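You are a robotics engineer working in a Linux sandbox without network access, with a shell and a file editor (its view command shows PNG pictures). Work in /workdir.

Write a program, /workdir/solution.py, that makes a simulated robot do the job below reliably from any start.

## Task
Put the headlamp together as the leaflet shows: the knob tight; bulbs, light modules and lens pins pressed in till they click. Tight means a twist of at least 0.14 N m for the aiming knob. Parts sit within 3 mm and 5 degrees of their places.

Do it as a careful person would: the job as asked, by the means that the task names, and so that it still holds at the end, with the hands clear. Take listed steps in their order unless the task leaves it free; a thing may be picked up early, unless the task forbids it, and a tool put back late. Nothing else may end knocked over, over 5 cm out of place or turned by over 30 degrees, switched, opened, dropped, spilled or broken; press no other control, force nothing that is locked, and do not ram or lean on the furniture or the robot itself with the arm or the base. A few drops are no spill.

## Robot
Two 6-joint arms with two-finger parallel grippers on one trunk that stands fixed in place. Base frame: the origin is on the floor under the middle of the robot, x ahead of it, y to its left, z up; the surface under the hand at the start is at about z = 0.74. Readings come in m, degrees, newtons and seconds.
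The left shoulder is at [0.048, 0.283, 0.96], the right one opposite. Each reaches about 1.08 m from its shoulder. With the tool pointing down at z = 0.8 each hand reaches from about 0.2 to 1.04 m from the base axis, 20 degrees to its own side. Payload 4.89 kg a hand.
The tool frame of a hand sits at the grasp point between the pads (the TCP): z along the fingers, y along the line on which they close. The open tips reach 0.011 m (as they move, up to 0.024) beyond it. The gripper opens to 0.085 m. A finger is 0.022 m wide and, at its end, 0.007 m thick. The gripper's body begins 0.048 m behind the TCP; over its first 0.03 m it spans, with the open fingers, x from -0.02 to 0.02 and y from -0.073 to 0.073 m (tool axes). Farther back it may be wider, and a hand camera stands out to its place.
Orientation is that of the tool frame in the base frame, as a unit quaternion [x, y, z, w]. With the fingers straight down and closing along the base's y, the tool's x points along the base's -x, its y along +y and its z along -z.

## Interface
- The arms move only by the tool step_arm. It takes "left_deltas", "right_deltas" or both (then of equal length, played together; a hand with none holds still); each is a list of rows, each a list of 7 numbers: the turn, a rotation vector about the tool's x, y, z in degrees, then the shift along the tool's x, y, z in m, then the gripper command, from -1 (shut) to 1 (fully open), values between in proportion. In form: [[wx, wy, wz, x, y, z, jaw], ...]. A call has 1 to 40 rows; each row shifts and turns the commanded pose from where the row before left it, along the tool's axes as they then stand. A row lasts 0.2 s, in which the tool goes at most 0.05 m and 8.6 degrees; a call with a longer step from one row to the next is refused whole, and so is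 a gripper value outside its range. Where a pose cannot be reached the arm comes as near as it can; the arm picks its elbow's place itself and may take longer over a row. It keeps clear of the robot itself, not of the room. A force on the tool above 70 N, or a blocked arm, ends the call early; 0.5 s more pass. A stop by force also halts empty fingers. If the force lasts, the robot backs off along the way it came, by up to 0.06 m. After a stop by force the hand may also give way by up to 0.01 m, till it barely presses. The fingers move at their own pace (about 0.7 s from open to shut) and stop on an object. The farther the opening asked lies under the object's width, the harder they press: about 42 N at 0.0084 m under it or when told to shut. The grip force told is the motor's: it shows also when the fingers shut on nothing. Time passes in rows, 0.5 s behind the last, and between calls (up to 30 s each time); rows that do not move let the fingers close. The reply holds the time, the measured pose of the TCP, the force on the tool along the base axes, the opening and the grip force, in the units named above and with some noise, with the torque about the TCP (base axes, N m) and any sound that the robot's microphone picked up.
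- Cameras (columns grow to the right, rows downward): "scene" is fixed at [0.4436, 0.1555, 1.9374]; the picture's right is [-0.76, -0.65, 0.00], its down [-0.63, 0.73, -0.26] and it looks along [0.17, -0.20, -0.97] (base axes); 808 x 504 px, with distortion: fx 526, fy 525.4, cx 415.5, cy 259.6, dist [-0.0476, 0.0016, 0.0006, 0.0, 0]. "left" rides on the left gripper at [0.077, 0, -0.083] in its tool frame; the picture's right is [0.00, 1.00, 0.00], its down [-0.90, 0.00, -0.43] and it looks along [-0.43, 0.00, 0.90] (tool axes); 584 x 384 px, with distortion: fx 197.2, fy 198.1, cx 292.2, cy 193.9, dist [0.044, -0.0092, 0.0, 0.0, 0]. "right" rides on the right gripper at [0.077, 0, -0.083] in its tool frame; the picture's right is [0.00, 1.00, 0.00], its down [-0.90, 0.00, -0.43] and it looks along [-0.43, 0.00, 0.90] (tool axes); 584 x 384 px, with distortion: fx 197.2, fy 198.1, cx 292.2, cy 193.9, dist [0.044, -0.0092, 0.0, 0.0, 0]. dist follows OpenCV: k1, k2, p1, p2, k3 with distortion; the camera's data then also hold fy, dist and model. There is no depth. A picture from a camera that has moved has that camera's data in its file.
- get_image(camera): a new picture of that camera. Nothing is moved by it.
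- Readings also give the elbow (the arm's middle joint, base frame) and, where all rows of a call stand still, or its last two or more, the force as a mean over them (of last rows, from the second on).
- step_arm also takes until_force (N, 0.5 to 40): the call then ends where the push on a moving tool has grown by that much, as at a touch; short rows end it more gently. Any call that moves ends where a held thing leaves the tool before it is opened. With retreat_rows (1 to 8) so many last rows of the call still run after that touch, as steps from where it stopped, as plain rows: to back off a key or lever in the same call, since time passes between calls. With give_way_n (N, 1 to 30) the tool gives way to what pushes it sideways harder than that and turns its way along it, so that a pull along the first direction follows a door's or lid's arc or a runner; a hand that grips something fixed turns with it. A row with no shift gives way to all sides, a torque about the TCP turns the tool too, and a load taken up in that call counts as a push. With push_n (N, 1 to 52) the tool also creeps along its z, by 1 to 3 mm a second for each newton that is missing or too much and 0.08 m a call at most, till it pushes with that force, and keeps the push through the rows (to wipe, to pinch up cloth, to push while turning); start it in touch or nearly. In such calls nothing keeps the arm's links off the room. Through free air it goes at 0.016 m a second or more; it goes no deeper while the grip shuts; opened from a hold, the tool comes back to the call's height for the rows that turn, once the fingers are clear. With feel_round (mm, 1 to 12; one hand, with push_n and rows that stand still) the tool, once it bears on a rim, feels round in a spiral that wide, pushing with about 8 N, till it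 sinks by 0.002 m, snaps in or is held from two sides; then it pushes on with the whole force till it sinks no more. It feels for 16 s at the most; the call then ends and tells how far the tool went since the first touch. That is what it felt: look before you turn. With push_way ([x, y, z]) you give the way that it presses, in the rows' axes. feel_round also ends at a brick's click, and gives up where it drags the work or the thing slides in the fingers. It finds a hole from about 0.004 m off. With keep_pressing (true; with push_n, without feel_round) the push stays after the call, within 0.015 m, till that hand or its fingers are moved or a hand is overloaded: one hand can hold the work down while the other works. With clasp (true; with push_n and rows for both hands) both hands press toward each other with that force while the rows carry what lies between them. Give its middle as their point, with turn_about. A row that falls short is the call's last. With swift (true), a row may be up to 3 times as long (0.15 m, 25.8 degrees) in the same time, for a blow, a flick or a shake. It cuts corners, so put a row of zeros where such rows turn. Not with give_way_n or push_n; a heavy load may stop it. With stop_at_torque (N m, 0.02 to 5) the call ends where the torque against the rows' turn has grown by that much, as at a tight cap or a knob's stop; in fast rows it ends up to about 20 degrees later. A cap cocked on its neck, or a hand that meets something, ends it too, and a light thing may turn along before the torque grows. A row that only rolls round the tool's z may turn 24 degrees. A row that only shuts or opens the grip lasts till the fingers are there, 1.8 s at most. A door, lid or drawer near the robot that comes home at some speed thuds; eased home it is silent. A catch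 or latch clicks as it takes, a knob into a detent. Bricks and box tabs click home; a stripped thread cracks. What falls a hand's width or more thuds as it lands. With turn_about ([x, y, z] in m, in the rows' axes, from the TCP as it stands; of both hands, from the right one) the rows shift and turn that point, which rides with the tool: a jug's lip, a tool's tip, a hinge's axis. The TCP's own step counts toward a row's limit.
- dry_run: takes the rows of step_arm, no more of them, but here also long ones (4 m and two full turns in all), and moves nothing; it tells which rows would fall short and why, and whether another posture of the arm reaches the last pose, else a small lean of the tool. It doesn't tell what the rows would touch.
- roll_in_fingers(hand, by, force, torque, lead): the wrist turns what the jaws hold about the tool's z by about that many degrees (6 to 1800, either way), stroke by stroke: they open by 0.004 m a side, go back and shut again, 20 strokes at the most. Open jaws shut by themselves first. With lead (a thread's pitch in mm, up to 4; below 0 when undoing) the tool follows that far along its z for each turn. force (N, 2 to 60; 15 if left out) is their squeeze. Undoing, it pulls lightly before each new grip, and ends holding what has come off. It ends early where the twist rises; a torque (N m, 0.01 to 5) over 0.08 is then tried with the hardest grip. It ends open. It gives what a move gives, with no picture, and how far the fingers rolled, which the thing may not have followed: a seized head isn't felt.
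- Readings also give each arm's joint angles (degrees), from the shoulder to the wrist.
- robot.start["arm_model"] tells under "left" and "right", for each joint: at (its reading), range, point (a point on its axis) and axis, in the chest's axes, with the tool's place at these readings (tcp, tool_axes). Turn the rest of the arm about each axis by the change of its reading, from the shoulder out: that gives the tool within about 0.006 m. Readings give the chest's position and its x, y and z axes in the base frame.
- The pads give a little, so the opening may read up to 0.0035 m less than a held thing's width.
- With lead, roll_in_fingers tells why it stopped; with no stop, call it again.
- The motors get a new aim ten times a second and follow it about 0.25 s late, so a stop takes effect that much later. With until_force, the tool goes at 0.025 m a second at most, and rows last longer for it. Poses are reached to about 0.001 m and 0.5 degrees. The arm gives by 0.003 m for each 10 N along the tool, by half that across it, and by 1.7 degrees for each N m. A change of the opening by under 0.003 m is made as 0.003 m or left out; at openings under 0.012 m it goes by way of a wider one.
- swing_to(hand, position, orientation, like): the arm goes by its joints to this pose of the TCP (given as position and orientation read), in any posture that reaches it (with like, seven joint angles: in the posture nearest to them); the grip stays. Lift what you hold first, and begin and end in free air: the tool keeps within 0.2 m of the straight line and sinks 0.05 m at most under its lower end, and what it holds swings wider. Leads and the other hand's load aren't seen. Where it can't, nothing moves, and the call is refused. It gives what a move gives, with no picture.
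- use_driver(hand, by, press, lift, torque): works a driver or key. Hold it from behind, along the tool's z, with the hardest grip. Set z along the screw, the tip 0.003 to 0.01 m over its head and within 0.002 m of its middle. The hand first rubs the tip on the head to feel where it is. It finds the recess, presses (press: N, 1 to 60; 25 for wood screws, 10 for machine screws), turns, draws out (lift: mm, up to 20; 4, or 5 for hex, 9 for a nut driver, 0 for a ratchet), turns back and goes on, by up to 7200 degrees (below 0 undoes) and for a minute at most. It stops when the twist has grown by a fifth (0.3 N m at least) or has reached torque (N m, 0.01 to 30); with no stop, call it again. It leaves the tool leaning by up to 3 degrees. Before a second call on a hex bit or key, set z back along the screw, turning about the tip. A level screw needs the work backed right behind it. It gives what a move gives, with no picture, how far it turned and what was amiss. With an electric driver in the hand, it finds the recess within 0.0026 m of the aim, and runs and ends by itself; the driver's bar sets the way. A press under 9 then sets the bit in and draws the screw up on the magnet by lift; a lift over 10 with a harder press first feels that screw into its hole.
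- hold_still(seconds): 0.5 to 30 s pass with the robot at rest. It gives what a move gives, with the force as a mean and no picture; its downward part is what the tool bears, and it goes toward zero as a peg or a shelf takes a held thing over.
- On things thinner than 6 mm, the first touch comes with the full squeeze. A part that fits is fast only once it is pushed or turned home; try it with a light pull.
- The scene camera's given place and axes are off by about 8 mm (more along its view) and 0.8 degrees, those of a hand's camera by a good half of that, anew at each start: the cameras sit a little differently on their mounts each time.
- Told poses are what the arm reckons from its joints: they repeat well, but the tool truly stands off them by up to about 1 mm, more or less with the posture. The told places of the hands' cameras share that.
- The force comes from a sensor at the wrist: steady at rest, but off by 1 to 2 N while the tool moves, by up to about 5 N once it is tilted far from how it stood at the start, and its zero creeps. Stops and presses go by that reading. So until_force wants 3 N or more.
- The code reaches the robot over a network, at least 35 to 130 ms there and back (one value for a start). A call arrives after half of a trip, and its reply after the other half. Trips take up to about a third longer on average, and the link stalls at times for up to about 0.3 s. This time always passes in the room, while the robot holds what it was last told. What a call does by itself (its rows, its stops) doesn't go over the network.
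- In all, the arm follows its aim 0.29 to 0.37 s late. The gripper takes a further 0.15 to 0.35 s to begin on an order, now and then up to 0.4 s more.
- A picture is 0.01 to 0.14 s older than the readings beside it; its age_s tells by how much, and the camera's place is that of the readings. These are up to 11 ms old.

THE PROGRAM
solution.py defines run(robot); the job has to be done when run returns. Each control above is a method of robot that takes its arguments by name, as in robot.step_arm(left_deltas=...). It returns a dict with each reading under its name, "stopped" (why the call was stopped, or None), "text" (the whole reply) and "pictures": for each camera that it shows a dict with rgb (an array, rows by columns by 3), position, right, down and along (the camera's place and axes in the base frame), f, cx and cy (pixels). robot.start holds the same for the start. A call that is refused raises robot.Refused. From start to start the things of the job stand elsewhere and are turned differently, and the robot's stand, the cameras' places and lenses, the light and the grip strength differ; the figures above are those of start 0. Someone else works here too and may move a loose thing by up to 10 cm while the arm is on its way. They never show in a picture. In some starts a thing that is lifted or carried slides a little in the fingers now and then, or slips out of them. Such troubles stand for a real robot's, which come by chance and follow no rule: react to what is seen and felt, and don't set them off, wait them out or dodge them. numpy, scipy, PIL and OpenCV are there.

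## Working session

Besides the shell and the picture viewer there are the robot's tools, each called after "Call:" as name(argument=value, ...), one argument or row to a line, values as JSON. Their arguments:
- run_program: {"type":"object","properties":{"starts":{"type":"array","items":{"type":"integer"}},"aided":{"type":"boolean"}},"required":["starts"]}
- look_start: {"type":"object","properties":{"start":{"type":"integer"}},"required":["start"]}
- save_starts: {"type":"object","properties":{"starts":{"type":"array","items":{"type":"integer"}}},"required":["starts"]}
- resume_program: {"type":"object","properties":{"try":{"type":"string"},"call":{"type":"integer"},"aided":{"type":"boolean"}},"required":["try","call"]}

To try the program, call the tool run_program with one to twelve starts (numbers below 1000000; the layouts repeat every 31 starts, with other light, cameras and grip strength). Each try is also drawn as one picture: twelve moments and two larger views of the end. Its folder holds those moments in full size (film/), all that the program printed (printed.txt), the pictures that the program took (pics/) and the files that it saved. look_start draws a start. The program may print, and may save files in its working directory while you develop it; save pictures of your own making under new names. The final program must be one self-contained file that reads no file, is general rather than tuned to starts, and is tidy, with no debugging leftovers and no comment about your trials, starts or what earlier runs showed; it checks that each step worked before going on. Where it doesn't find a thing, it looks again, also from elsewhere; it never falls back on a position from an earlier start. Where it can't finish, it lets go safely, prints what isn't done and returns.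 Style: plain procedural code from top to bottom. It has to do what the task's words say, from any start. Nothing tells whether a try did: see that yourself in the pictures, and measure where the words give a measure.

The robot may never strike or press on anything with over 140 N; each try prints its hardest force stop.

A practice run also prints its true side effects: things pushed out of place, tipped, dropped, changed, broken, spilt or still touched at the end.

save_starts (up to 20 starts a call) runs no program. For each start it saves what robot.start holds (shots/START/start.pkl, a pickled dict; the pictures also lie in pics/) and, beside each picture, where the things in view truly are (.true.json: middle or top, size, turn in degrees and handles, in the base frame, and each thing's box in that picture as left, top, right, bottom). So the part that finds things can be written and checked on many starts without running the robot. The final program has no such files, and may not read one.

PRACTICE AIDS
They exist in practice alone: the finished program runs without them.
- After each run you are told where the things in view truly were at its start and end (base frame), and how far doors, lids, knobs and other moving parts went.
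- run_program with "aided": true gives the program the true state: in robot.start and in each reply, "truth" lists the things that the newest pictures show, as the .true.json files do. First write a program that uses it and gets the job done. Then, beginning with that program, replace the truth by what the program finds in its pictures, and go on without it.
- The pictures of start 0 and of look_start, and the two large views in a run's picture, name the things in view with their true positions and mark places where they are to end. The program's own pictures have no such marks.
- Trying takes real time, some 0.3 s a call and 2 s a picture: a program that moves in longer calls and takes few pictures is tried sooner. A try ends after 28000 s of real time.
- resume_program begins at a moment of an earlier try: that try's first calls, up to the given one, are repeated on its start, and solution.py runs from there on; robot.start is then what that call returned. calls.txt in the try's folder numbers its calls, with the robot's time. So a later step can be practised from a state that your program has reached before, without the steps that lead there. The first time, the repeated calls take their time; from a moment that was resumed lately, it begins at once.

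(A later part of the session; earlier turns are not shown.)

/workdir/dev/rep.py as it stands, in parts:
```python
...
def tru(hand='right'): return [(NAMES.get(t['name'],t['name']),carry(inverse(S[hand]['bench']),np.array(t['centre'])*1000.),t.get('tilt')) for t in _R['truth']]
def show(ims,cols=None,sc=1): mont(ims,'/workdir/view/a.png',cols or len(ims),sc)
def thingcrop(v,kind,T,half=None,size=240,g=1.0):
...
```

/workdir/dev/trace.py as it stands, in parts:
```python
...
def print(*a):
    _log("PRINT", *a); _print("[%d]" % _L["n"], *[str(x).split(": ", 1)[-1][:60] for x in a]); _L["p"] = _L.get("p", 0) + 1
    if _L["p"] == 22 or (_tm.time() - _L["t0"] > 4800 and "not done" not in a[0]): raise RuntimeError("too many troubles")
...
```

Call:
run_program(
  starts=[154,98,99,100,101,106],
)

```text
start 154: the program ran to its end; ended at 1950 s after 909 calls; force stops 0; side effects: none; picture: runs/027_start154/film.png
truly, at the start (base frame, m): reflector bowl middle [0.664, 0.528, 0.758], turned -13.0 degrees; reflector bowl middle [0.585, 0.56, 0.77], turned -90.0 degrees; reflector bowl middle [0.595, 0.43, 0.759], turned 74.0 degrees; projector lens middle [0.456, 0.569, 0.771], turned -177.0 degrees; amber cover middle [0.34, 0.419, 0.757], turned 170.0 degrees; headlamp mask middle [0.376, 0.277, 0.756], turned -90.0 degrees; polished headlamp lens middle [0.575, 0.017, 0.759], turned -1.0 degrees; white bulb middle [0.676, 0.653, 0.748], turned 105.0 degrees; white bulb middle [0.293, 0.558, 0.748], turned -179.0 degrees; amber bulb middle [0.682, 0.596, 0.748], turned 121.0 degrees; running light module middle [0.302, -0.058, 0.747], turned 32.0 degrees; running light module middle [0.312, -0.005, 0.747], turned 1.0 degrees; running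 light module middle [0.479, -0.222, 0.747], turned 72.0 degrees; running light module middle [0.467, -0.152, 0.747], turned -139.0 degrees; lens pin middle [0.352, -0.157, 0.748], turned 132.0 degrees; lens pin middle [0.541, -0.111, 0.748], turned 158.0 degrees
truly, at the end (base frame, m): reflector bowl middle [0.573, 0.27, 0.786], turned -61.0 degrees; projector lens middle [0.572, 0.344, 0.811], turned 70.0 degrees; amber cover middle [0.572, 0.196, 0.805], turned 24.0 degrees; headlamp mask middle [0.555, 0.27, 0.808], turned -90.0 degrees; polished headlamp lens middle [0.555, 0.27, 0.816], turned 90.0 degrees; white bulb middle [0.572, 0.27, 0.776], turned -112.0 degrees; running light module middle [0.519, 0.192, 0.79], turned -90.0 degrees; running light module middle [0.519, 0.244, 0.79], turned -90.0 degrees; running light module middle [0.519, 0.296, 0.79], turned 90.0 degrees; running light module middle [0.519, 0.348, 0.79], turned -90.0 degrees; lens pin middle [0.479, 0.2, 0.803], turned -147.0 degrees; lens pin middle [0.479, 0.34, 0.804], turned -82.0 degrees; lens pin middle [0.631, 0.34, 0.803], turned 8.0 degrees; lens pin middle [0.631, 0.2, 0.803], turned -80.0 degrees; aiming knob middle [0.555, 0.124, 0.8], turned 56.0 degrees; orange coating block middle [0.365, -0.68, 0.758], turned -98.0 degrees
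amber cover: the amber cover slipped out of the fingers
lens pin: the lens pin slipped out of the fingers
lens pin: the lens pin stopped 30.4 mm over its place
the headlamp is put together

start 98: the program ran to its end; ended at 1953 s after 975 calls; force stops 0; side effects: none; picture: runs/027_start98/film.png
truly, at the start (base frame, m): reflector bowl middle [0.552, 0.509, 0.758], turned 137.0 degrees; reflector bowl middle [0.821, 0.336, 0.758], turned -69.0 degrees; reflector bowl middle [0.673, 0.529, 0.758], turned -81.0 degrees; projector lens middle [0.715, 0.222, 0.763], turned -99.0 degrees; amber cover middle [0.474, 0.222, 0.748], turned 130.0 degrees; headlamp mask middle [0.53, 0.07, 0.756], turned -90.0 degrees; polished headlamp lens middle [0.705, -0.255, 0.77], turned -90.0 degrees; white bulb middle [0.651, 0.224, 0.75], turned 44.0 degrees; white bulb middle [0.472, 0.434, 0.748], turned -103.0 degrees; amber bulb middle [0.805, 0.047, 0.748], turned -108.0 degrees; running light module middle [0.449, -0.305, 0.747], turned 174.0 degrees; running light module middle [0.615, 0.068, 0.747], turned -144.0 degrees; running light module middle [0.441, -0.228, 0.747], turned 133.0 degrees; running light module middle [0.447, -0.147, 0.747], turned -97.0 degrees; lens pin middle [0.844, -0.223, 0.748], turned -14.0 degrees; lens pin middle [0.582, -0.129, 0.748], turned -95.0 degrees
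truly, at the end (base frame, m): reflector bowl middle [0.721, 0.07, 0.786], turned 123.0 degrees; projector lens middle [0.722, 0.144, 0.811], turned 25.0 degrees; amber cover middle [0.722, -0.005, 0.805], turned 88.0 degrees; headlamp mask middle [0.705, 0.07, 0.808], turned -90.0 degrees; polished headlamp lens middle [0.705, 0.07, 0.816], turned -90.0 degrees; white bulb middle [0.722, 0.07, 0.776], turned -97.0 degrees; running light module middle [0.669, 0.044, 0.79], turned 90.0 degrees; running light module middle [0.669, -0.008, 0.79], turned 90.0 degrees; running light module middle [0.669, 0.096, 0.79], turned 90.0 degrees; running light module middle [0.669, 0.148, 0.79], turned 90.0 degrees; lens pin middle [0.781, 0.0, 0.803], turned -12.0 degrees; lens pin middle [0.629, 0.14, 0.803], turned 167.0 degrees; lens pin middle [0.629, 0.0, 0.803], turned -103.0 degrees; lens pin middle [0.781, 0.14, 0.803], turned -80.0 degrees; aiming knob middle [0.705, -0.076, 0.8], turned 172.0 degrees; yellow coating block middle [0.52, -0.775, 0.758], turned -78.0 degrees
white bulb: the fingers met something 3 mm over the white bulb
bowl: the bowl is not where it was
projector lens: the projector lens cannot be put anywhere as it is held
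the headlamp is put together

start 99: the program ran to its end; ended at 1736 s after 849 calls; force stops 0; side effects: none; picture: runs/027_start99/film.png
truly, at the start (base frame, m): reflector bowl middle [0.625, 0.522, 0.758], turned 21.0 degrees; reflector bowl middle [0.874, 0.447, 0.758], turned -157.0 degrees; reflector bowl middle [0.796, 0.225, 0.758], turned -98.0 degrees; projector lens middle [0.56, 0.079, 0.772], turned 17.0 degrees; amber cover middle [0.668, 0.306, 0.766], turned -151.0 degrees; headlamp mask middle [0.58, 0.07, 0.756], turned -90.0 degrees; polished headlamp lens middle [0.777, -0.277, 0.765], turned -90.0 degrees; white bulb middle [0.685, 0.235, 0.748], turned -131.0 degrees; white bulb middle [0.947, 0.334, 0.748], turned 52.0 degrees; amber bulb middle [0.749, 0.532, 0.748], turned 137.0 degrees; running light module middle [0.652, -0.444, 0.747], turned 129.0 degrees; running light module middle [0.843, -0.043, 0.749], turned 69.0 degrees; running light module middle [0.511, -0.093, 0.747], turned -47.0 degrees; running light module middle [0.787, -0.109, 0.751], turned -37.0 degrees; lens pin middle [0.498, 0.087, 0.748], turned 29.0 degrees; lens pin middle [0.673, -0.1, 0.746], turned -123.0 degrees
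truly, at the end (base frame, m): reflector bowl middle [0.772, 0.07, 0.786], turned 46.0 degrees; projector lens middle [0.772, 0.143, 0.811], turned 107.0 degrees; amber cover middle [0.772, -0.004, 0.805], turned 164.0 degrees; headlamp mask middle [0.755, 0.07, 0.808], turned -90.0 degrees; polished headlamp lens middle [0.755, 0.07, 0.816], turned -90.0 degrees; white bulb middle [0.772, 0.07, 0.776], turned 30.0 degrees; running light module middle [0.719, 0.148, 0.79], turned 91.0 degrees; running light module middle [0.719, 0.044, 0.79], turned 90.0 degrees; running light module middle [0.719, 0.096, 0.79], turned -90.0 degrees; running light module middle [0.719, -0.008, 0.79], turned 90.0 degrees; lens pin middle [0.831, 0.14, 0.803], turned 54.0 degrees; lens pin middle [0.679, 0.14, 0.803], turned 34.0 degrees; lens pin middle [0.831, 0.0, 0.803], turned -79.0 degrees; lens pin middle [0.679, 0.0, 0.803], turned -101.0 degrees; aiming knob middle [0.755, -0.076, 0.8], turned 49.0 degrees; yellow coating block middle [0.57, -0.775, 0.758], turned -78.0 degrees
light module: the light module is not where it was
the headlamp is put together

start 100: the program ran to its end; ended at 1974 s after 915 calls; force stops 0; side effects: none; picture: runs/027_start100/film.png
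truly, at the start (base frame, m): reflector bowl middle [0.878, 0.407, 0.758], turned 153.0 degrees; reflector bowl middle [0.874, 0.293, 0.758], turned 161.0 degrees; reflector bowl middle [0.789, 0.468, 0.758], turned -178.0 degrees; projector lens middle [0.636, 0.468, 0.753], turned -108.0 degrees; amber cover middle [0.597, -0.054, 0.748], turned 77.0 degrees; headlamp mask middle [0.58, 0.02, 0.756], turned -90.0 degrees; polished headlamp lens middle [0.801, -0.289, 0.765], turned 8.0 degrees; white bulb middle [0.502, 0.329, 0.749], turned -80.0 degrees; white bulb middle [0.516, 0.246, 0.748], turned 150.0 degrees; amber bulb middle [0.749, 0.174, 0.75], turned 40.0 degrees; running light module middle [0.847, -0.12, 0.75], turned -100.0 degrees; running light module middle [0.628, -0.454, 0.747], turned 15.0 degrees; running light module middle [0.649, -0.21, 0.747], turned 174.0 degrees; running light module middle [0.501, -0.16, 0.747], turned 6.0 degrees; lens pin middle [0.564, -0.135, 0.748], turned -119.0 degrees; lens pin middle [0.496, 0.073, 0.748], turned -49.0 degrees
truly, at the end (base frame, m): reflector bowl middle [0.771, 0.02, 0.786], turned 149.0 degrees; projector lens middle [0.771, 0.094, 0.811], turned 167.0 degrees; amber cover middle [0.772, -0.054, 0.805], turned -23.0 degrees; headlamp mask middle [0.755, 0.02, 0.808], turned -90.0 degrees; polished headlamp lens middle [0.755, 0.02, 0.816], turned -90.0 degrees; white bulb middle [0.772, 0.02, 0.776], turned 88.0 degrees; running light module middle [0.719, -0.006, 0.79], turned -90.0 degrees; running light module middle [0.719, 0.098, 0.79], turned 90.0 degrees; running light module middle [0.719, 0.046, 0.79], turned 90.0 degrees; running light module middle [0.719, -0.058,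 0.79], turned 90.0 degrees; lens pin middle [0.831, -0.05, 0.803], turned -100.0 degrees; lens pin middle [0.679, 0.09, 0.804], turned 122.0 degrees; lens pin middle [0.679, -0.05, 0.803], turned 123.0 degrees; lens pin middle [0.831, 0.09, 0.803], turned 76.0 degrees; aiming knob middle [0.755, -0.126, 0.8], turned -125.0 degrees; yellow coating block middle [0.57, -0.825, 0.758], turned -78.0 degrees
amber bulb: the fingers met something 3 mm over the amber bulb
amber bulb: the fingers met something 3 mm over the amber bulb
bowl: the bowl is not where it was
the headlamp is put together

start 101: the program ran to its end; ended at 1860 s after 938 calls; force stops 0; side effects: none; picture: runs/027_start101/film.png
truly, at the start (base frame, m): reflector bowl middle [0.779, 0.28, 0.758], turned 158.0 degrees; reflector bowl middle [0.685, 0.31, 0.77], turned -90.0 degrees; reflector bowl middle [0.772, -0.005, 0.758], turned -27.0 degrees; projector lens middle [0.594, 0.247, 0.771], turned -117.0 degrees; amber cover middle [0.437, 0.1, 0.767], turned 52.0 degrees; headlamp mask middle [0.48, 0.02, 0.756], turned -90.0 degrees; polished headlamp lens middle [0.655, -0.305, 0.77], turned -90.0 degrees; white bulb middle [0.785, 0.135, 0.748], turned 124.0 degrees; white bulb middle [0.843, 0.359, 0.748], turned 85.0 degrees; amber bulb middle [0.54, 0.485, 0.748], turned 143.0 degrees; running light module middle [0.436, -0.151, 0.747], turned 79.0 degrees; running light module middle [0.534, -0.403, 0.747], turned 91.0 degrees; running light module middle [0.418, -0.449, 0.747], turned -14.0 degrees; running light module middle [0.386, -0.358, 0.747], turned 125.0 degrees; lens pin middle [0.41, -0.223, 0.748], turned 48.0 degrees; lens pin middle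 [0.553, -0.494, 0.748], turned -63.0 degrees
truly, at the end (base frame, m): reflector bowl middle [0.672, 0.02, 0.786], turned -86.0 degrees; projector lens middle [0.671, 0.094, 0.811], turned 146.0 degrees; amber cover middle [0.672, -0.054, 0.805], turned 7.0 degrees; headlamp mask middle [0.655, 0.02, 0.808], turned -90.0 degrees; polished headlamp lens middle [0.655, 0.02, 0.816], turned -90.0 degrees; white bulb middle [0.672, 0.02, 0.776], turned 52.0 degrees; running light module middle [0.619, 0.046, 0.79], turned 90.0 degrees; running light module middle [0.619, -0.058, 0.79], turned 90.0 degrees; running light module middle [0.619, 0.098, 0.791], turned 90.0 degrees; running light module middle [0.619, -0.006, 0.79], turned 90.0 degrees; lens pin middle [0.731, -0.05, 0.804], turned 54.0 degrees; lens pin middle [0.731, 0.09, 0.803], turned -58.0 degrees; lens pin middle [0.579, 0.09, 0.804], turned 167.0 degrees; lens pin middle [0.579, -0.05, 0.804], turned -13.0 degrees; aiming knob middle [0.655, -0.126, 0.8], turned 46.0 degrees; yellow coating block middle [0.47, -0.825, 0.758], turned -78.0 degrees
bowl: the fingers met something 11 mm over the bowl
mask: the mask slipped out of the fingers
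the headlamp is put together

start 106: the program ran to its end; ended at 1929 s after 899 calls; force stops 0; side effects: none; picture: runs/027_start106/film.png
truly, at the start (base frame, m): reflector bowl middle [0.681, 0.33, 0.758], turned -3.0 degrees; reflector bowl middle [0.508, 0.299, 0.758], turned 5.0 degrees; reflector bowl middle [0.776, 0.103, 0.758], turned -146.0 degrees; projector lens middle [0.579, 0.095, 0.771], turned 98.0 degrees; amber cover middle [0.437, -0.034, 0.767], turned -158.0 degrees; headlamp mask middle [0.48, -0.13, 0.756], turned -90.0 degrees; polished headlamp lens middle [0.681, -0.548, 0.765], turned -37.0 degrees; white bulb middle [0.415, 0.149, 0.748], turned 56.0 degrees; white bulb middle [0.779, -0.013, 0.748], turned 94.0 degrees; amber bulb middle [0.604, 0.343, 0.748], turned 49.0 degrees; running light module middle [0.495, -0.278, 0.75], turned -11.0 degrees; running light module middle [0.772, -0.275, 0.747], turned -61.0 degrees; running light module middle [0.561, -0.159, 0.747], turned 160.0 degrees; running light module middle [0.537, -0.313, 0.747], turned 12.0 degrees; lens pin middle [0.439, -0.63, 0.748], turned -83.0 degrees; lens pin middle [0.535, -0.355, 0.748], turned -168.0 degrees
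truly, at the end (base frame, m): reflector bowl middle [0.672, -0.056, 0.786], turned 27.0 degrees; reflector bowl middle [0.671, -0.204, 0.786], turned -54.0 degrees; reflector bowl middle [0.672, -0.13, 0.786], turned -161.0 degrees; projector lens middle [0.672, -0.056, 0.811], turned 44.0 degrees; amber cover middle [0.671, -0.204, 0.805], turned -3.0 degrees; headlamp mask middle [0.655, -0.13, 0.808], turned -90.0 degrees; polished headlamp lens middle [0.655, -0.13, 0.816], turned -90.0 degrees; white bulb middle [0.672, -0.056, 0.776], turned 167.0 degrees; white bulb middle [0.672, -0.13, 0.776], turned -144.0 degrees; amber bulb middle [0.672, -0.204, 0.776], turned 167.0 degrees; running light module middle [0.619, -0.156, 0.79], turned 90.0 degrees; running light module middle [0.619, -0.052, 0.79], turned -89.0 degrees; running light module middle [0.618, -0.208, 0.791], turned -90.0 degrees; running light module middle [0.619, -0.104, 0.79], turned -90.0 degrees; lens pin middle [0.731, -0.06, 0.803], turned -99.0 degrees; lens pin middle [0.579, -0.06, 0.803], turned -124.0 degrees
knob: the knob is not where it was
the headlamp is put together
```

```bash
cd /workdir; cmp solution.py dev/final_027.py && echo same; python3 - <<'E'
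import cv2,glob,numpy as np
ims=[]
for s in (154,98,99,100,101,106):
    f=sorted(glob.glob(f'/workdir/runs/027_start{s}/film/*.png'))[-1];im=cv2.imread(f);print(f,im.shape)
    cv2.putText(im,str(s),(10,30),0,1,(0,255,255),2);ims.append(im)
cv2.imwrite('/workdir/view/a.png',np.vstack([np.hstack(ims[i:i+2]) for i in (0,2,4)]))
E
```

```text
same
/workdir/runs/027_start154/film/11_1950s.png (400, 640, 3)
/workdir/runs/027_start98/film/11_1953s.png (400, 640, 3)
/workdir/runs/027_start99/film/11_1736s.png (400, 640, 3)
/workdir/runs/027_start100/film/11_1974s.png (400, 640, 3)
/workdir/runs/027_start101/film/11_1860s.png (400, 640, 3)
/workdir/runs/027_start106/film/11_1929s.png (400, 640, 3)
```

View /workdir/view/a.png

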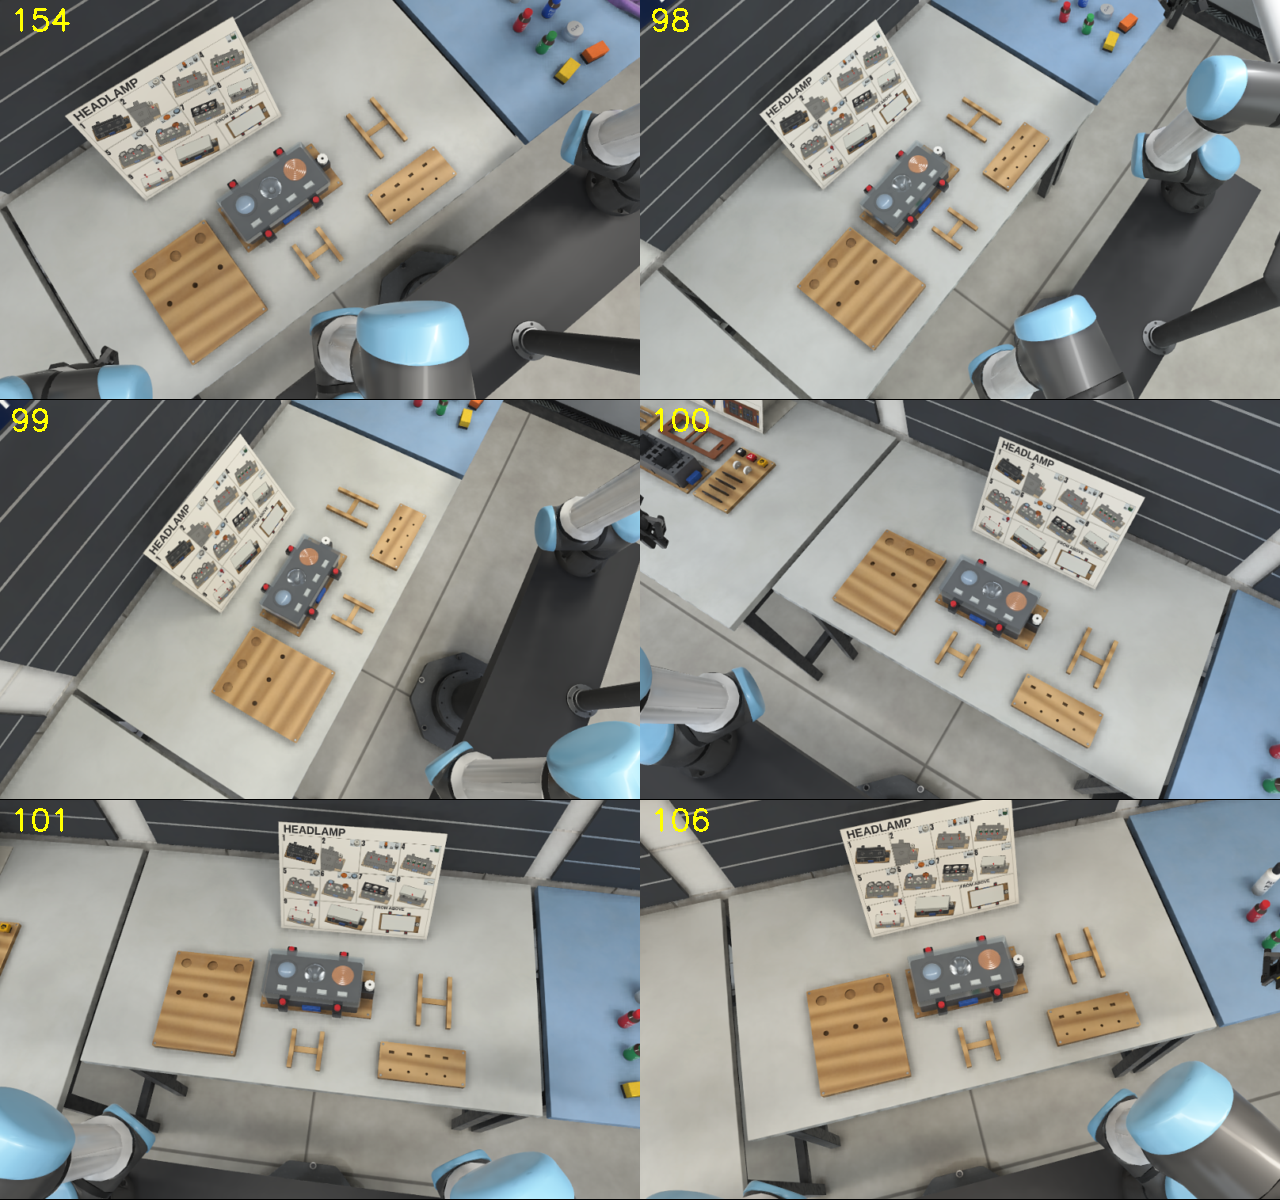

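Call:
run_program(
  starts=[113,116,120,121,122,115],
)

```text
start 113: the program ran to its end; ended at 1815 s after 949 calls; force stops 0; side effects: none; picture: runs/028_start113/film.png
truly, at the start (base frame, m): reflector bowl middle [0.462, 0.285, 0.758], turned 24.0 degrees; reflector bowl middle [0.831, 0.315, 0.758], turned -90.0 degrees; reflector bowl middle [0.748, 0.132, 0.76], turned -108.0 degrees; projector lens middle [0.479, 0.055, 0.772], turned 106.0 degrees; amber cover middle [0.506, -0.045, 0.767], turned 33.0 degrees; headlamp mask middle [0.53, -0.03, 0.756], turned -90.0 degrees; polished headlamp lens middle [0.727, -0.322, 0.765], turned -90.0 degrees; white bulb middle [0.884, 0.414, 0.748], turned 38.0 degrees; white bulb middle [0.837, 0.067, 0.748], turned 63.0 degrees; amber bulb middle [0.758, 0.406, 0.748], turned 141.0 degrees; running light module middle [0.606, -0.286, 0.747], turned 142.0 degrees; running light module middle [0.592, -0.429, 0.747], turned -170.0 degrees; running light module middle [0.435, -0.152, 0.747], turned -86.0 degrees; running light module middle [0.548, -0.197, 0.747], turned -96.0 degrees; lens pin middle [0.462, -0.506, 0.748], turned 92.0 degrees; lens pin middle [0.63, -0.491, 0.748], turned 164.0 degrees
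truly, at the end (base frame, m): reflector bowl middle [0.722, -0.03, 0.786], turned -45.0 degrees; reflector bowl middle [0.722, 0.044, 0.786], turned -40.0 degrees; reflector bowl middle [0.721, -0.104, 0.786], turned 124.0 degrees; projector lens middle [0.721, 0.043, 0.811], turned 173.0 degrees; amber cover middle [0.722, -0.104, 0.805], turned -13.0 degrees; headlamp mask middle [0.705, -0.03, 0.808], turned -90.0 degrees; polished headlamp lens middle [0.705, -0.03, 0.816], turned -90.0 degrees; white bulb middle [0.722, 0.044, 0.776], turned -80.0 degrees; white bulb middle [0.722, -0.03, 0.776], turned -56.0 degrees; amber bulb middle [0.722, -0.104, 0.776], turned -102.0 degrees; running light module middle [0.669, -0.004, 0.79], turned -90.0 degrees; running light module middle [0.669, 0.048, 0.79], turned -90.0 degrees; running light module middle [0.669, -0.108, 0.79], turned 90.0 degrees; running light module middle [0.669, -0.056, 0.79], turned -90.0 degrees; lens pin middle [0.781, -0.1, 0.803], turned 141.0 degrees; lens pin middle [0.781, 0.04, 0.803], turned 145.0 degrees
the headlamp is put together

start 116: the program ran to its end; ended at 1686 s after 804 calls; force stops 0; side effects: none; picture: runs/028_start116/film.png
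truly, at the start (base frame, m): reflector bowl middle [0.846, 0.46, 0.758], turned 10.0 degrees; reflector bowl middle [0.733, 0.458, 0.758], turned -120.0 degrees; reflector bowl middle [0.899, 0.282, 0.758], turned -12.0 degrees; projector lens middle [0.649, 0.3, 0.771], turned 176.0 degrees; amber cover middle [0.67, 0.078, 0.767], turned -41.0 degrees; headlamp mask middle [0.63, 0.02, 0.756], turned -90.0 degrees; polished headlamp lens middle [0.827, -0.383, 0.766], turned 96.0 degrees; white bulb middle [0.64, 0.508, 0.748], turned 156.0 degrees; white bulb middle [0.925, 0.174, 0.748], turned 81.0 degrees; amber bulb middle [1.005, 0.36, 0.748], turned 34.0 degrees; running light module middle [0.627, -0.136, 0.747], turned 29.0 degrees; running light module middle [0.901, -0.206, 0.747], turned -139.0 degrees; running light module middle [0.581, -0.148, 0.747], turned 90.0 degrees; running light module middle [0.699, -0.147, 0.747], turned -7.0 degrees; lens pin middle [0.714, -0.215, 0.748], turned 103.0 degrees; lens pin middle [0.842, -0.203, 0.748], turned 58.0 degrees
truly, at the end (base frame, m): reflector bowl middle [0.822, 0.019, 0.786], turned 20.0 degrees; projector lens middle [0.822, 0.094, 0.811], turned 2.0 degrees; amber cover middle [0.822, -0.054, 0.805], turned -73.0 degrees; headlamp mask middle [0.806, 0.02, 0.808], turned -90.0 degrees; polished headlamp lens middle [0.805, 0.02, 0.816], turned 90.0 degrees; white bulb middle [0.822, 0.02, 0.776], turned 78.0 degrees; running light module middle [0.769, 0.046, 0.79], turned 90.0 degrees; running light module middle [0.769, -0.006, 0.79], turned 91.0 degrees; running light module middle [0.769, -0.058, 0.79], turned 90.0 degrees; running light module middle [0.769, 0.098, 0.79], turned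 90.0 degrees; lens pin middle [0.881, -0.05, 0.803], turned 100.0 degrees; lens pin middle [0.729, -0.05, 0.803], turned 57.0 degrees; lens pin middle [0.881, 0.09, 0.803], turned -103.0 degrees; lens pin middle [0.729, 0.09, 0.803], turned 90.0 degrees; aiming knob middle [0.805, -0.126, 0.8], turned -123.0 degrees; yellow coating block middle [0.62, -0.825, 0.758], turned -78.0 degrees
the headlamp is put together

start 120: the program ran to its end; ended at 2200 s after 1083 calls; force stops 0; side effects: none; picture: runs/028_start120/film.png
truly, at the start (base frame, m): reflector bowl middle [0.621, 0.57, 0.758], turned -64.0 degrees; reflector bowl middle [0.753, 0.558, 0.758], turned 3.0 degrees; reflector bowl middle [0.851, 0.12, 0.759], turned 17.0 degrees; projector lens middle [0.543, 0.205, 0.772], turned -84.0 degrees; amber cover middle [0.635, 0.412, 0.766], turned -85.0 degrees; headlamp mask middle [0.575, 0.125, 0.757], turned -94.0 degrees; polished headlamp lens middle [0.769, -0.117, 0.763], turned -174.0 degrees; white bulb middle [0.834, 0.492, 0.748], turned 54.0 degrees; white bulb middle [0.522, 0.311, 0.748], turned 170.0 degrees; amber bulb middle [0.649, 0.287, 0.748], turned 87.0 degrees; running light module middle [0.502, -0.124, 0.747], turned -163.0 degrees; running light module middle [0.584, -0.05, 0.747], turned -103.0 degrees; running light module middle [0.485, -0.267, 0.747], turned 56.0 degrees; running light module middle [0.791, -0.29, 0.747], turned 98.0 degrees; lens pin middle [0.509, -0.183, 0.748], turned -73.0 degrees; lens pin middle [0.671, 0.089, 0.748], turned -74.0 degrees
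truly, at the end (base frame, m): reflector bowl middle [0.772, 0.12, 0.786], turned 4.0 degrees; projector lens middle [0.772, 0.194, 0.811], turned -72.0 degrees; amber cover middle [0.772, 0.046, 0.805], turned -124.0 degrees; headlamp mask middle [0.755, 0.121, 0.808], turned -90.0 degrees; polished headlamp lens middle [0.754, 0.12, 0.816], turned 90.0 degrees; white bulb middle [0.772, 0.12, 0.776], turned -101.0 degrees; running light module middle [0.719, 0.042, 0.79], turned 90.0 degrees; running light module middle [0.719, 0.146, 0.79], turned 90.0 degrees; running light module middle [0.719, 0.198, 0.79], turned 90.0 degrees; running light module middle [0.719, 0.094, 0.79], turned 90.0 degrees; lens pin middle [0.679, 0.05, 0.803], turned 12.0 degrees; lens pin middle [0.831, 0.19, 0.803], turned 124.0 degrees; lens pin middle [0.679, 0.19, 0.804], turned -103.0 degrees; lens pin middle [0.831, 0.05, 0.804], turned 146.0 degrees; aiming knob middle [0.755, -0.026, 0.8], turned 32.0 degrees; yellow coating block middle [0.57, -0.725, 0.758], turned -78.0 degrees
the headlamp is put together

start 121: the program ran to its end; ended at 1823 s after 874 calls; force stops 0; side effects: none; picture: runs/028_start121/film.png
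truly, at the start (base frame, m): reflector bowl middle [0.587, 0.447, 0.758], turned 147.0 degrees; reflector bowl middle [0.79, 0.461, 0.76], turned 39.0 degrees; reflector bowl middle [0.706, 0.179, 0.759], turned -155.0 degrees; projector lens middle [0.573, 0.135, 0.772], turned 14.0 degrees; amber cover middle [0.562, -0.012, 0.767], turned 164.0 degrees; headlamp mask middle [0.583, 0.025, 0.756], turned -88.0 degrees; polished headlamp lens middle [0.766, -0.284, 0.77], turned 90.0 degrees; white bulb middle [0.953, 0.313, 0.748], turned 125.0 degrees; white bulb middle [0.777, 0.18, 0.748], turned -28.0 degrees; amber bulb middle [0.507, 0.242, 0.748], turned -165.0 degrees; running light module middle [0.496, -0.352, 0.747], turned 14.0 degrees; running light module middle [0.642, -0.287, 0.747], turned -163.0 degrees; running light module middle [0.623, -0.522, 0.747], turned 37.0 degrees; running light module middle [0.512, -0.127, 0.747], turned 104.0 degrees; lens pin middle [0.643, -0.352, 0.748], turned 23.0 degrees; lens pin middle [0.495, -0.212, 0.748], turned -161.0 degrees
truly, at the end (base frame, m): reflector bowl middle [0.772, 0.02, 0.786], turned 132.0 degrees; projector lens middle [0.771, 0.093, 0.811], turned -77.0 degrees; amber cover middle [0.772, -0.053, 0.805], turned -145.0 degrees; headlamp mask middle [0.755, 0.02, 0.808], turned -90.0 degrees; polished headlamp lens middle [0.755, 0.02, 0.816], turned 90.0 degrees; white bulb middle [0.772, 0.02, 0.776], turned -75.0 degrees; running light module middle [0.719, -0.058, 0.79], turned 90.0 degrees; running light module middle [0.719, 0.046, 0.79], turned 90.0 degrees; running light module middle [0.719, 0.098, 0.79], turned 90.0 degrees; running light module middle [0.719, -0.006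, 0.79], turned 91.0 degrees; lens pin middle [0.679, -0.05, 0.803], turned -170.0 degrees; lens pin middle [0.831, 0.09, 0.803], turned 77.0 degrees; lens pin middle [0.831, -0.05, 0.803], turned 11.0 degrees; lens pin middle [0.679, 0.09, 0.803], turned 124.0 degrees; aiming knob middle [0.755, -0.126, 0.8], turned 148.0 degrees; yellow coating block middle [0.57, -0.825, 0.758], turned -78.0 degrees
lens pin: the lens pin slipped out of the fingers
the headlamp is put together

start 122: the program ran to its end; ended at 1701 s after 813 calls; force stops 0; side effects: none; picture: runs/028_start122/film.png
truly, at the start (base frame, m): reflector bowl middle [0.735, 0.285, 0.77], turned -90.0 degrees; reflector bowl middle [0.832, 0.243, 0.758], turned 168.0 degrees; reflector bowl middle [0.708, 0.373, 0.758], turned -70.0 degrees; projector lens middle [0.739, 0.111, 0.771], turned -160.0 degrees; amber cover middle [0.607, 0.036, 0.758], turned 80.0 degrees; headlamp mask middle [0.53, -0.08, 0.756], turned -90.0 degrees; polished headlamp lens middle [0.762, -0.481, 0.765], turned -128.0 degrees; white bulb middle [0.456, 0.086, 0.748], turned -87.0 degrees; white bulb middle [0.582, 0.336, 0.748], turned 100.0 degrees; amber bulb middle [0.461, 0.231, 0.748], turned 135.0 degrees; running light module middle [0.593, -0.419, 0.747], turned 155.0 degrees; running light module middle [0.831, -0.283, 0.747], turned 146.0 degrees; running light module middle [0.441, -0.273, 0.747], turned 60.0 degrees; running light module middle [0.525, -0.562, 0.747], turned 108.0 degrees; lens pin middle [0.559, -0.513, 0.748], turned -177.0 degrees; lens pin middle [0.453, -0.516, 0.748], turned 27.0 degrees
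truly, at the end (base frame, m): reflector bowl middle [0.722, -0.006, 0.786], turned -75.0 degrees; reflector bowl middle [0.722, -0.081, 0.786], turned 116.0 degrees; projector lens middle [0.722, -0.006, 0.811], turned -86.0 degrees; amber cover middle [0.722, -0.154, 0.805], turned 77.0 degrees; headlamp mask middle [0.705, -0.08, 0.808], turned -90.0 degrees; polished headlamp lens middle [0.704, -0.08, 0.816], turned -90.0 degrees; white bulb middle [0.722, -0.08, 0.776], turned 12.0 degrees; running light module middle [0.669, -0.002, 0.79], turned -90.0 degrees; running light module middle [0.669, -0.158, 0.79], turned 90.0 degrees; running light module middle [0.669, -0.105, 0.79], turned -90.0 degrees; running light module middle [0.669, -0.054, 0.79], turned -90.0 degrees; lens pin middle [0.781, -0.15, 0.803], turned -102.0 degrees; lens pin middle [0.781, -0.01, 0.804], turned 144.0 degrees; lens pin middle [0.629, -0.15, 0.803], turned 78.0 degrees; lens pin middle [0.629, -0.01, 0.803], turned -56.0 degrees; aiming knob middle [0.705, -0.226, 0.8], turned -121.0 degrees
lens pin: the lens pin is not where it was
the headlamp is put together

start 115: the program ran to its end; ended at 1999 s after 963 calls; force stops 0; side effects: none; picture: runs/028_start115/film.png
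truly, at the start (base frame, m): reflector bowl middle [0.973, 0.365, 0.758], turned -155.0 degrees; reflector bowl middle [0.961, 0.456, 0.758], turned -21.0 degrees; reflector bowl middle [0.796, 0.505, 0.758], turned 65.0 degrees; projector lens middle [0.702, 0.23, 0.766], turned -6.0 degrees; amber cover middle [0.601, 0.103, 0.758], turned 105.0 degrees; headlamp mask middle [0.682, 0.108, 0.757], turned -89.0 degrees; polished headlamp lens middle [0.85, -0.32, 0.769], turned -87.0 degrees; white bulb middle [0.609, 0.29, 0.748], turned 157.0 degrees; white bulb middle [0.844, 0.234, 0.748], turned 35.0 degrees; amber bulb middle [0.958, 0.242, 0.748], turned 110.0 degrees; running light module middle [0.727, -0.06, 0.747], turned 158.0 degrees; running light module middle [0.924, -0.125, 0.747], turned -38.0 degrees; running light module middle [0.612, -0.274, 0.747], turned 2.0 degrees; running light module middle [0.611, -0.201, 0.747], turned 4.0 degrees; lens pin middle [0.801, -0.135, 0.748], turned 56.0 degrees; lens pin middle [0.717, -0.356, 0.748], turned -19.0 degrees
truly, at the end (base frame, m): reflector bowl middle [0.872, 0.07, 0.786], turned 10.0 degrees; projector lens middle [0.872, 0.143, 0.811], turned 135.0 degrees; amber cover middle [0.872, -0.005, 0.805], turned 56.0 degrees; headlamp mask middle [0.855, 0.069, 0.808], turned -90.0 degrees; polished headlamp lens middle [0.855, 0.069, 0.816], turned -90.0 degrees; white bulb middle [0.872, 0.07, 0.776], turned 120.0 degrees; running light module middle [0.819, 0.148, 0.79], turned 90.0 degrees; running light module middle [0.819, 0.095, 0.79], turned 90.0 degrees; running light module middle [0.819, -0.008, 0.79], turned 90.0 degrees; running light module middle [0.819, 0.044, 0.79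], turned 90.0 degrees; lens pin middle [0.779, 0.14, 0.803], turned 166.0 degrees; lens pin middle [0.779, 0.0, 0.804], turned -58.0 degrees; lens pin middle [0.931, 0.14, 0.803], turned -148.0 degrees; lens pin middle [0.931, 0.0, 0.803], turned -80.0 degrees; aiming knob middle [0.855, -0.076, 0.8], turned -28.0 degrees; yellow coating block middle [0.67, -0.775, 0.758], turned -78.0 degrees
the headlamp is put together
```

```bash
cd /workdir; cmp solution.py dev/final_027.py && echo same; cmp solution.py runs/028_start113/solution.py && echo same_as_run; grep -n "open(\|truth\|pickle\|import " solution.py; cat runs/02[78]_*/printed.txt | sort | uniq -c; python3 - <<'E'
import cv2,glob,numpy as np
ims=[]
for s in (113,116,120,121,122,115):
    f=sorted(glob.glob(f'/workdir/runs/028_start{s}/film/*.png'))[-1];im=cv2.imread(f)
    cv2.putText(im,str(s),(10,30),0,1,(0,255,255),2);ims.append(im)
cv2.imwrite('/workdir/view/a.png',np.vstack([np.hstack(ims[i:i+2]) for i in (0,2,4)]))
E
```

```text
same
same_as_run
6:import contextlib
7:import functools
9:import cv2
10:import numpy as np
11:from scipy.spatial.distance import cdist
12:from scipy.spatial.transform import Rotation
      2 amber bulb: the fingers met something 3 mm over the amber bulb
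      1 amber cover: the amber cover slipped out of the fingers
      2 bowl: the bowl is not where it was
      1 bowl: the fingers met something 11 mm over the bowl
      1 knob: the knob is not where it was
      1 lens pin: the lens pin is not where it was
      2 lens pin: the lens pin slipped out of the fingers
      1 lens pin: the lens pin stopped 30.4 mm over its place
      1 light module: the light module is not where it was
      1 mask: the mask slipped out of the fingers
      1 projector lens: the projector lens cannot be put anywhere as it is held
     12 the headlamp is put together
      1 white bulb: the fingers met something 3 mm over the white bulb
```

View /workdir/view/a.png

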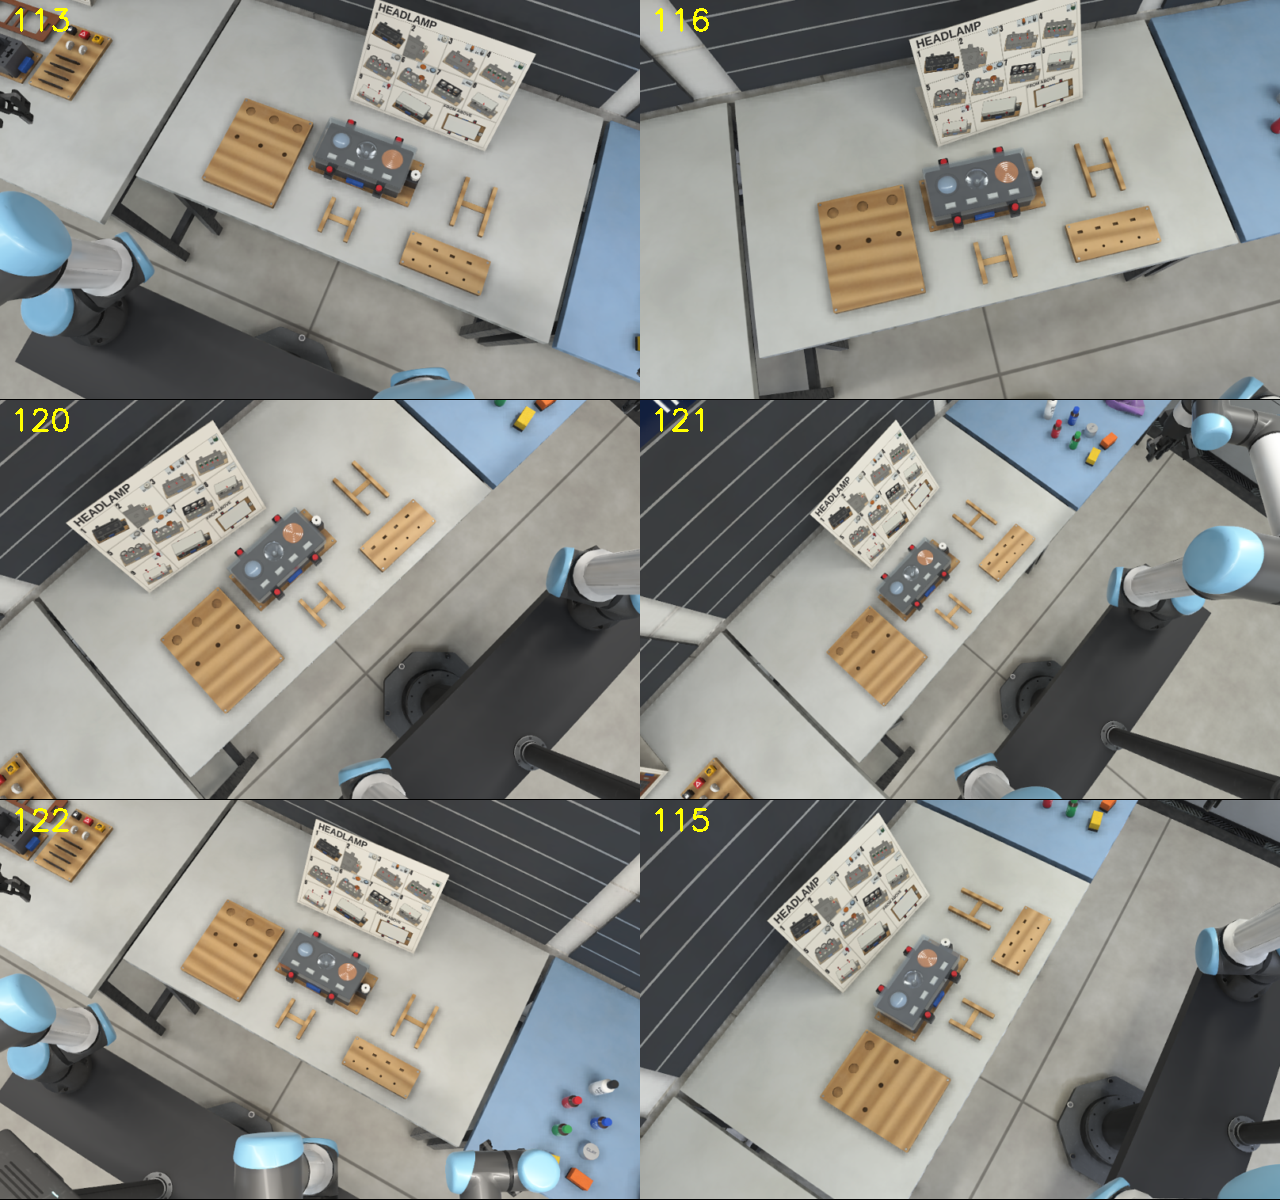

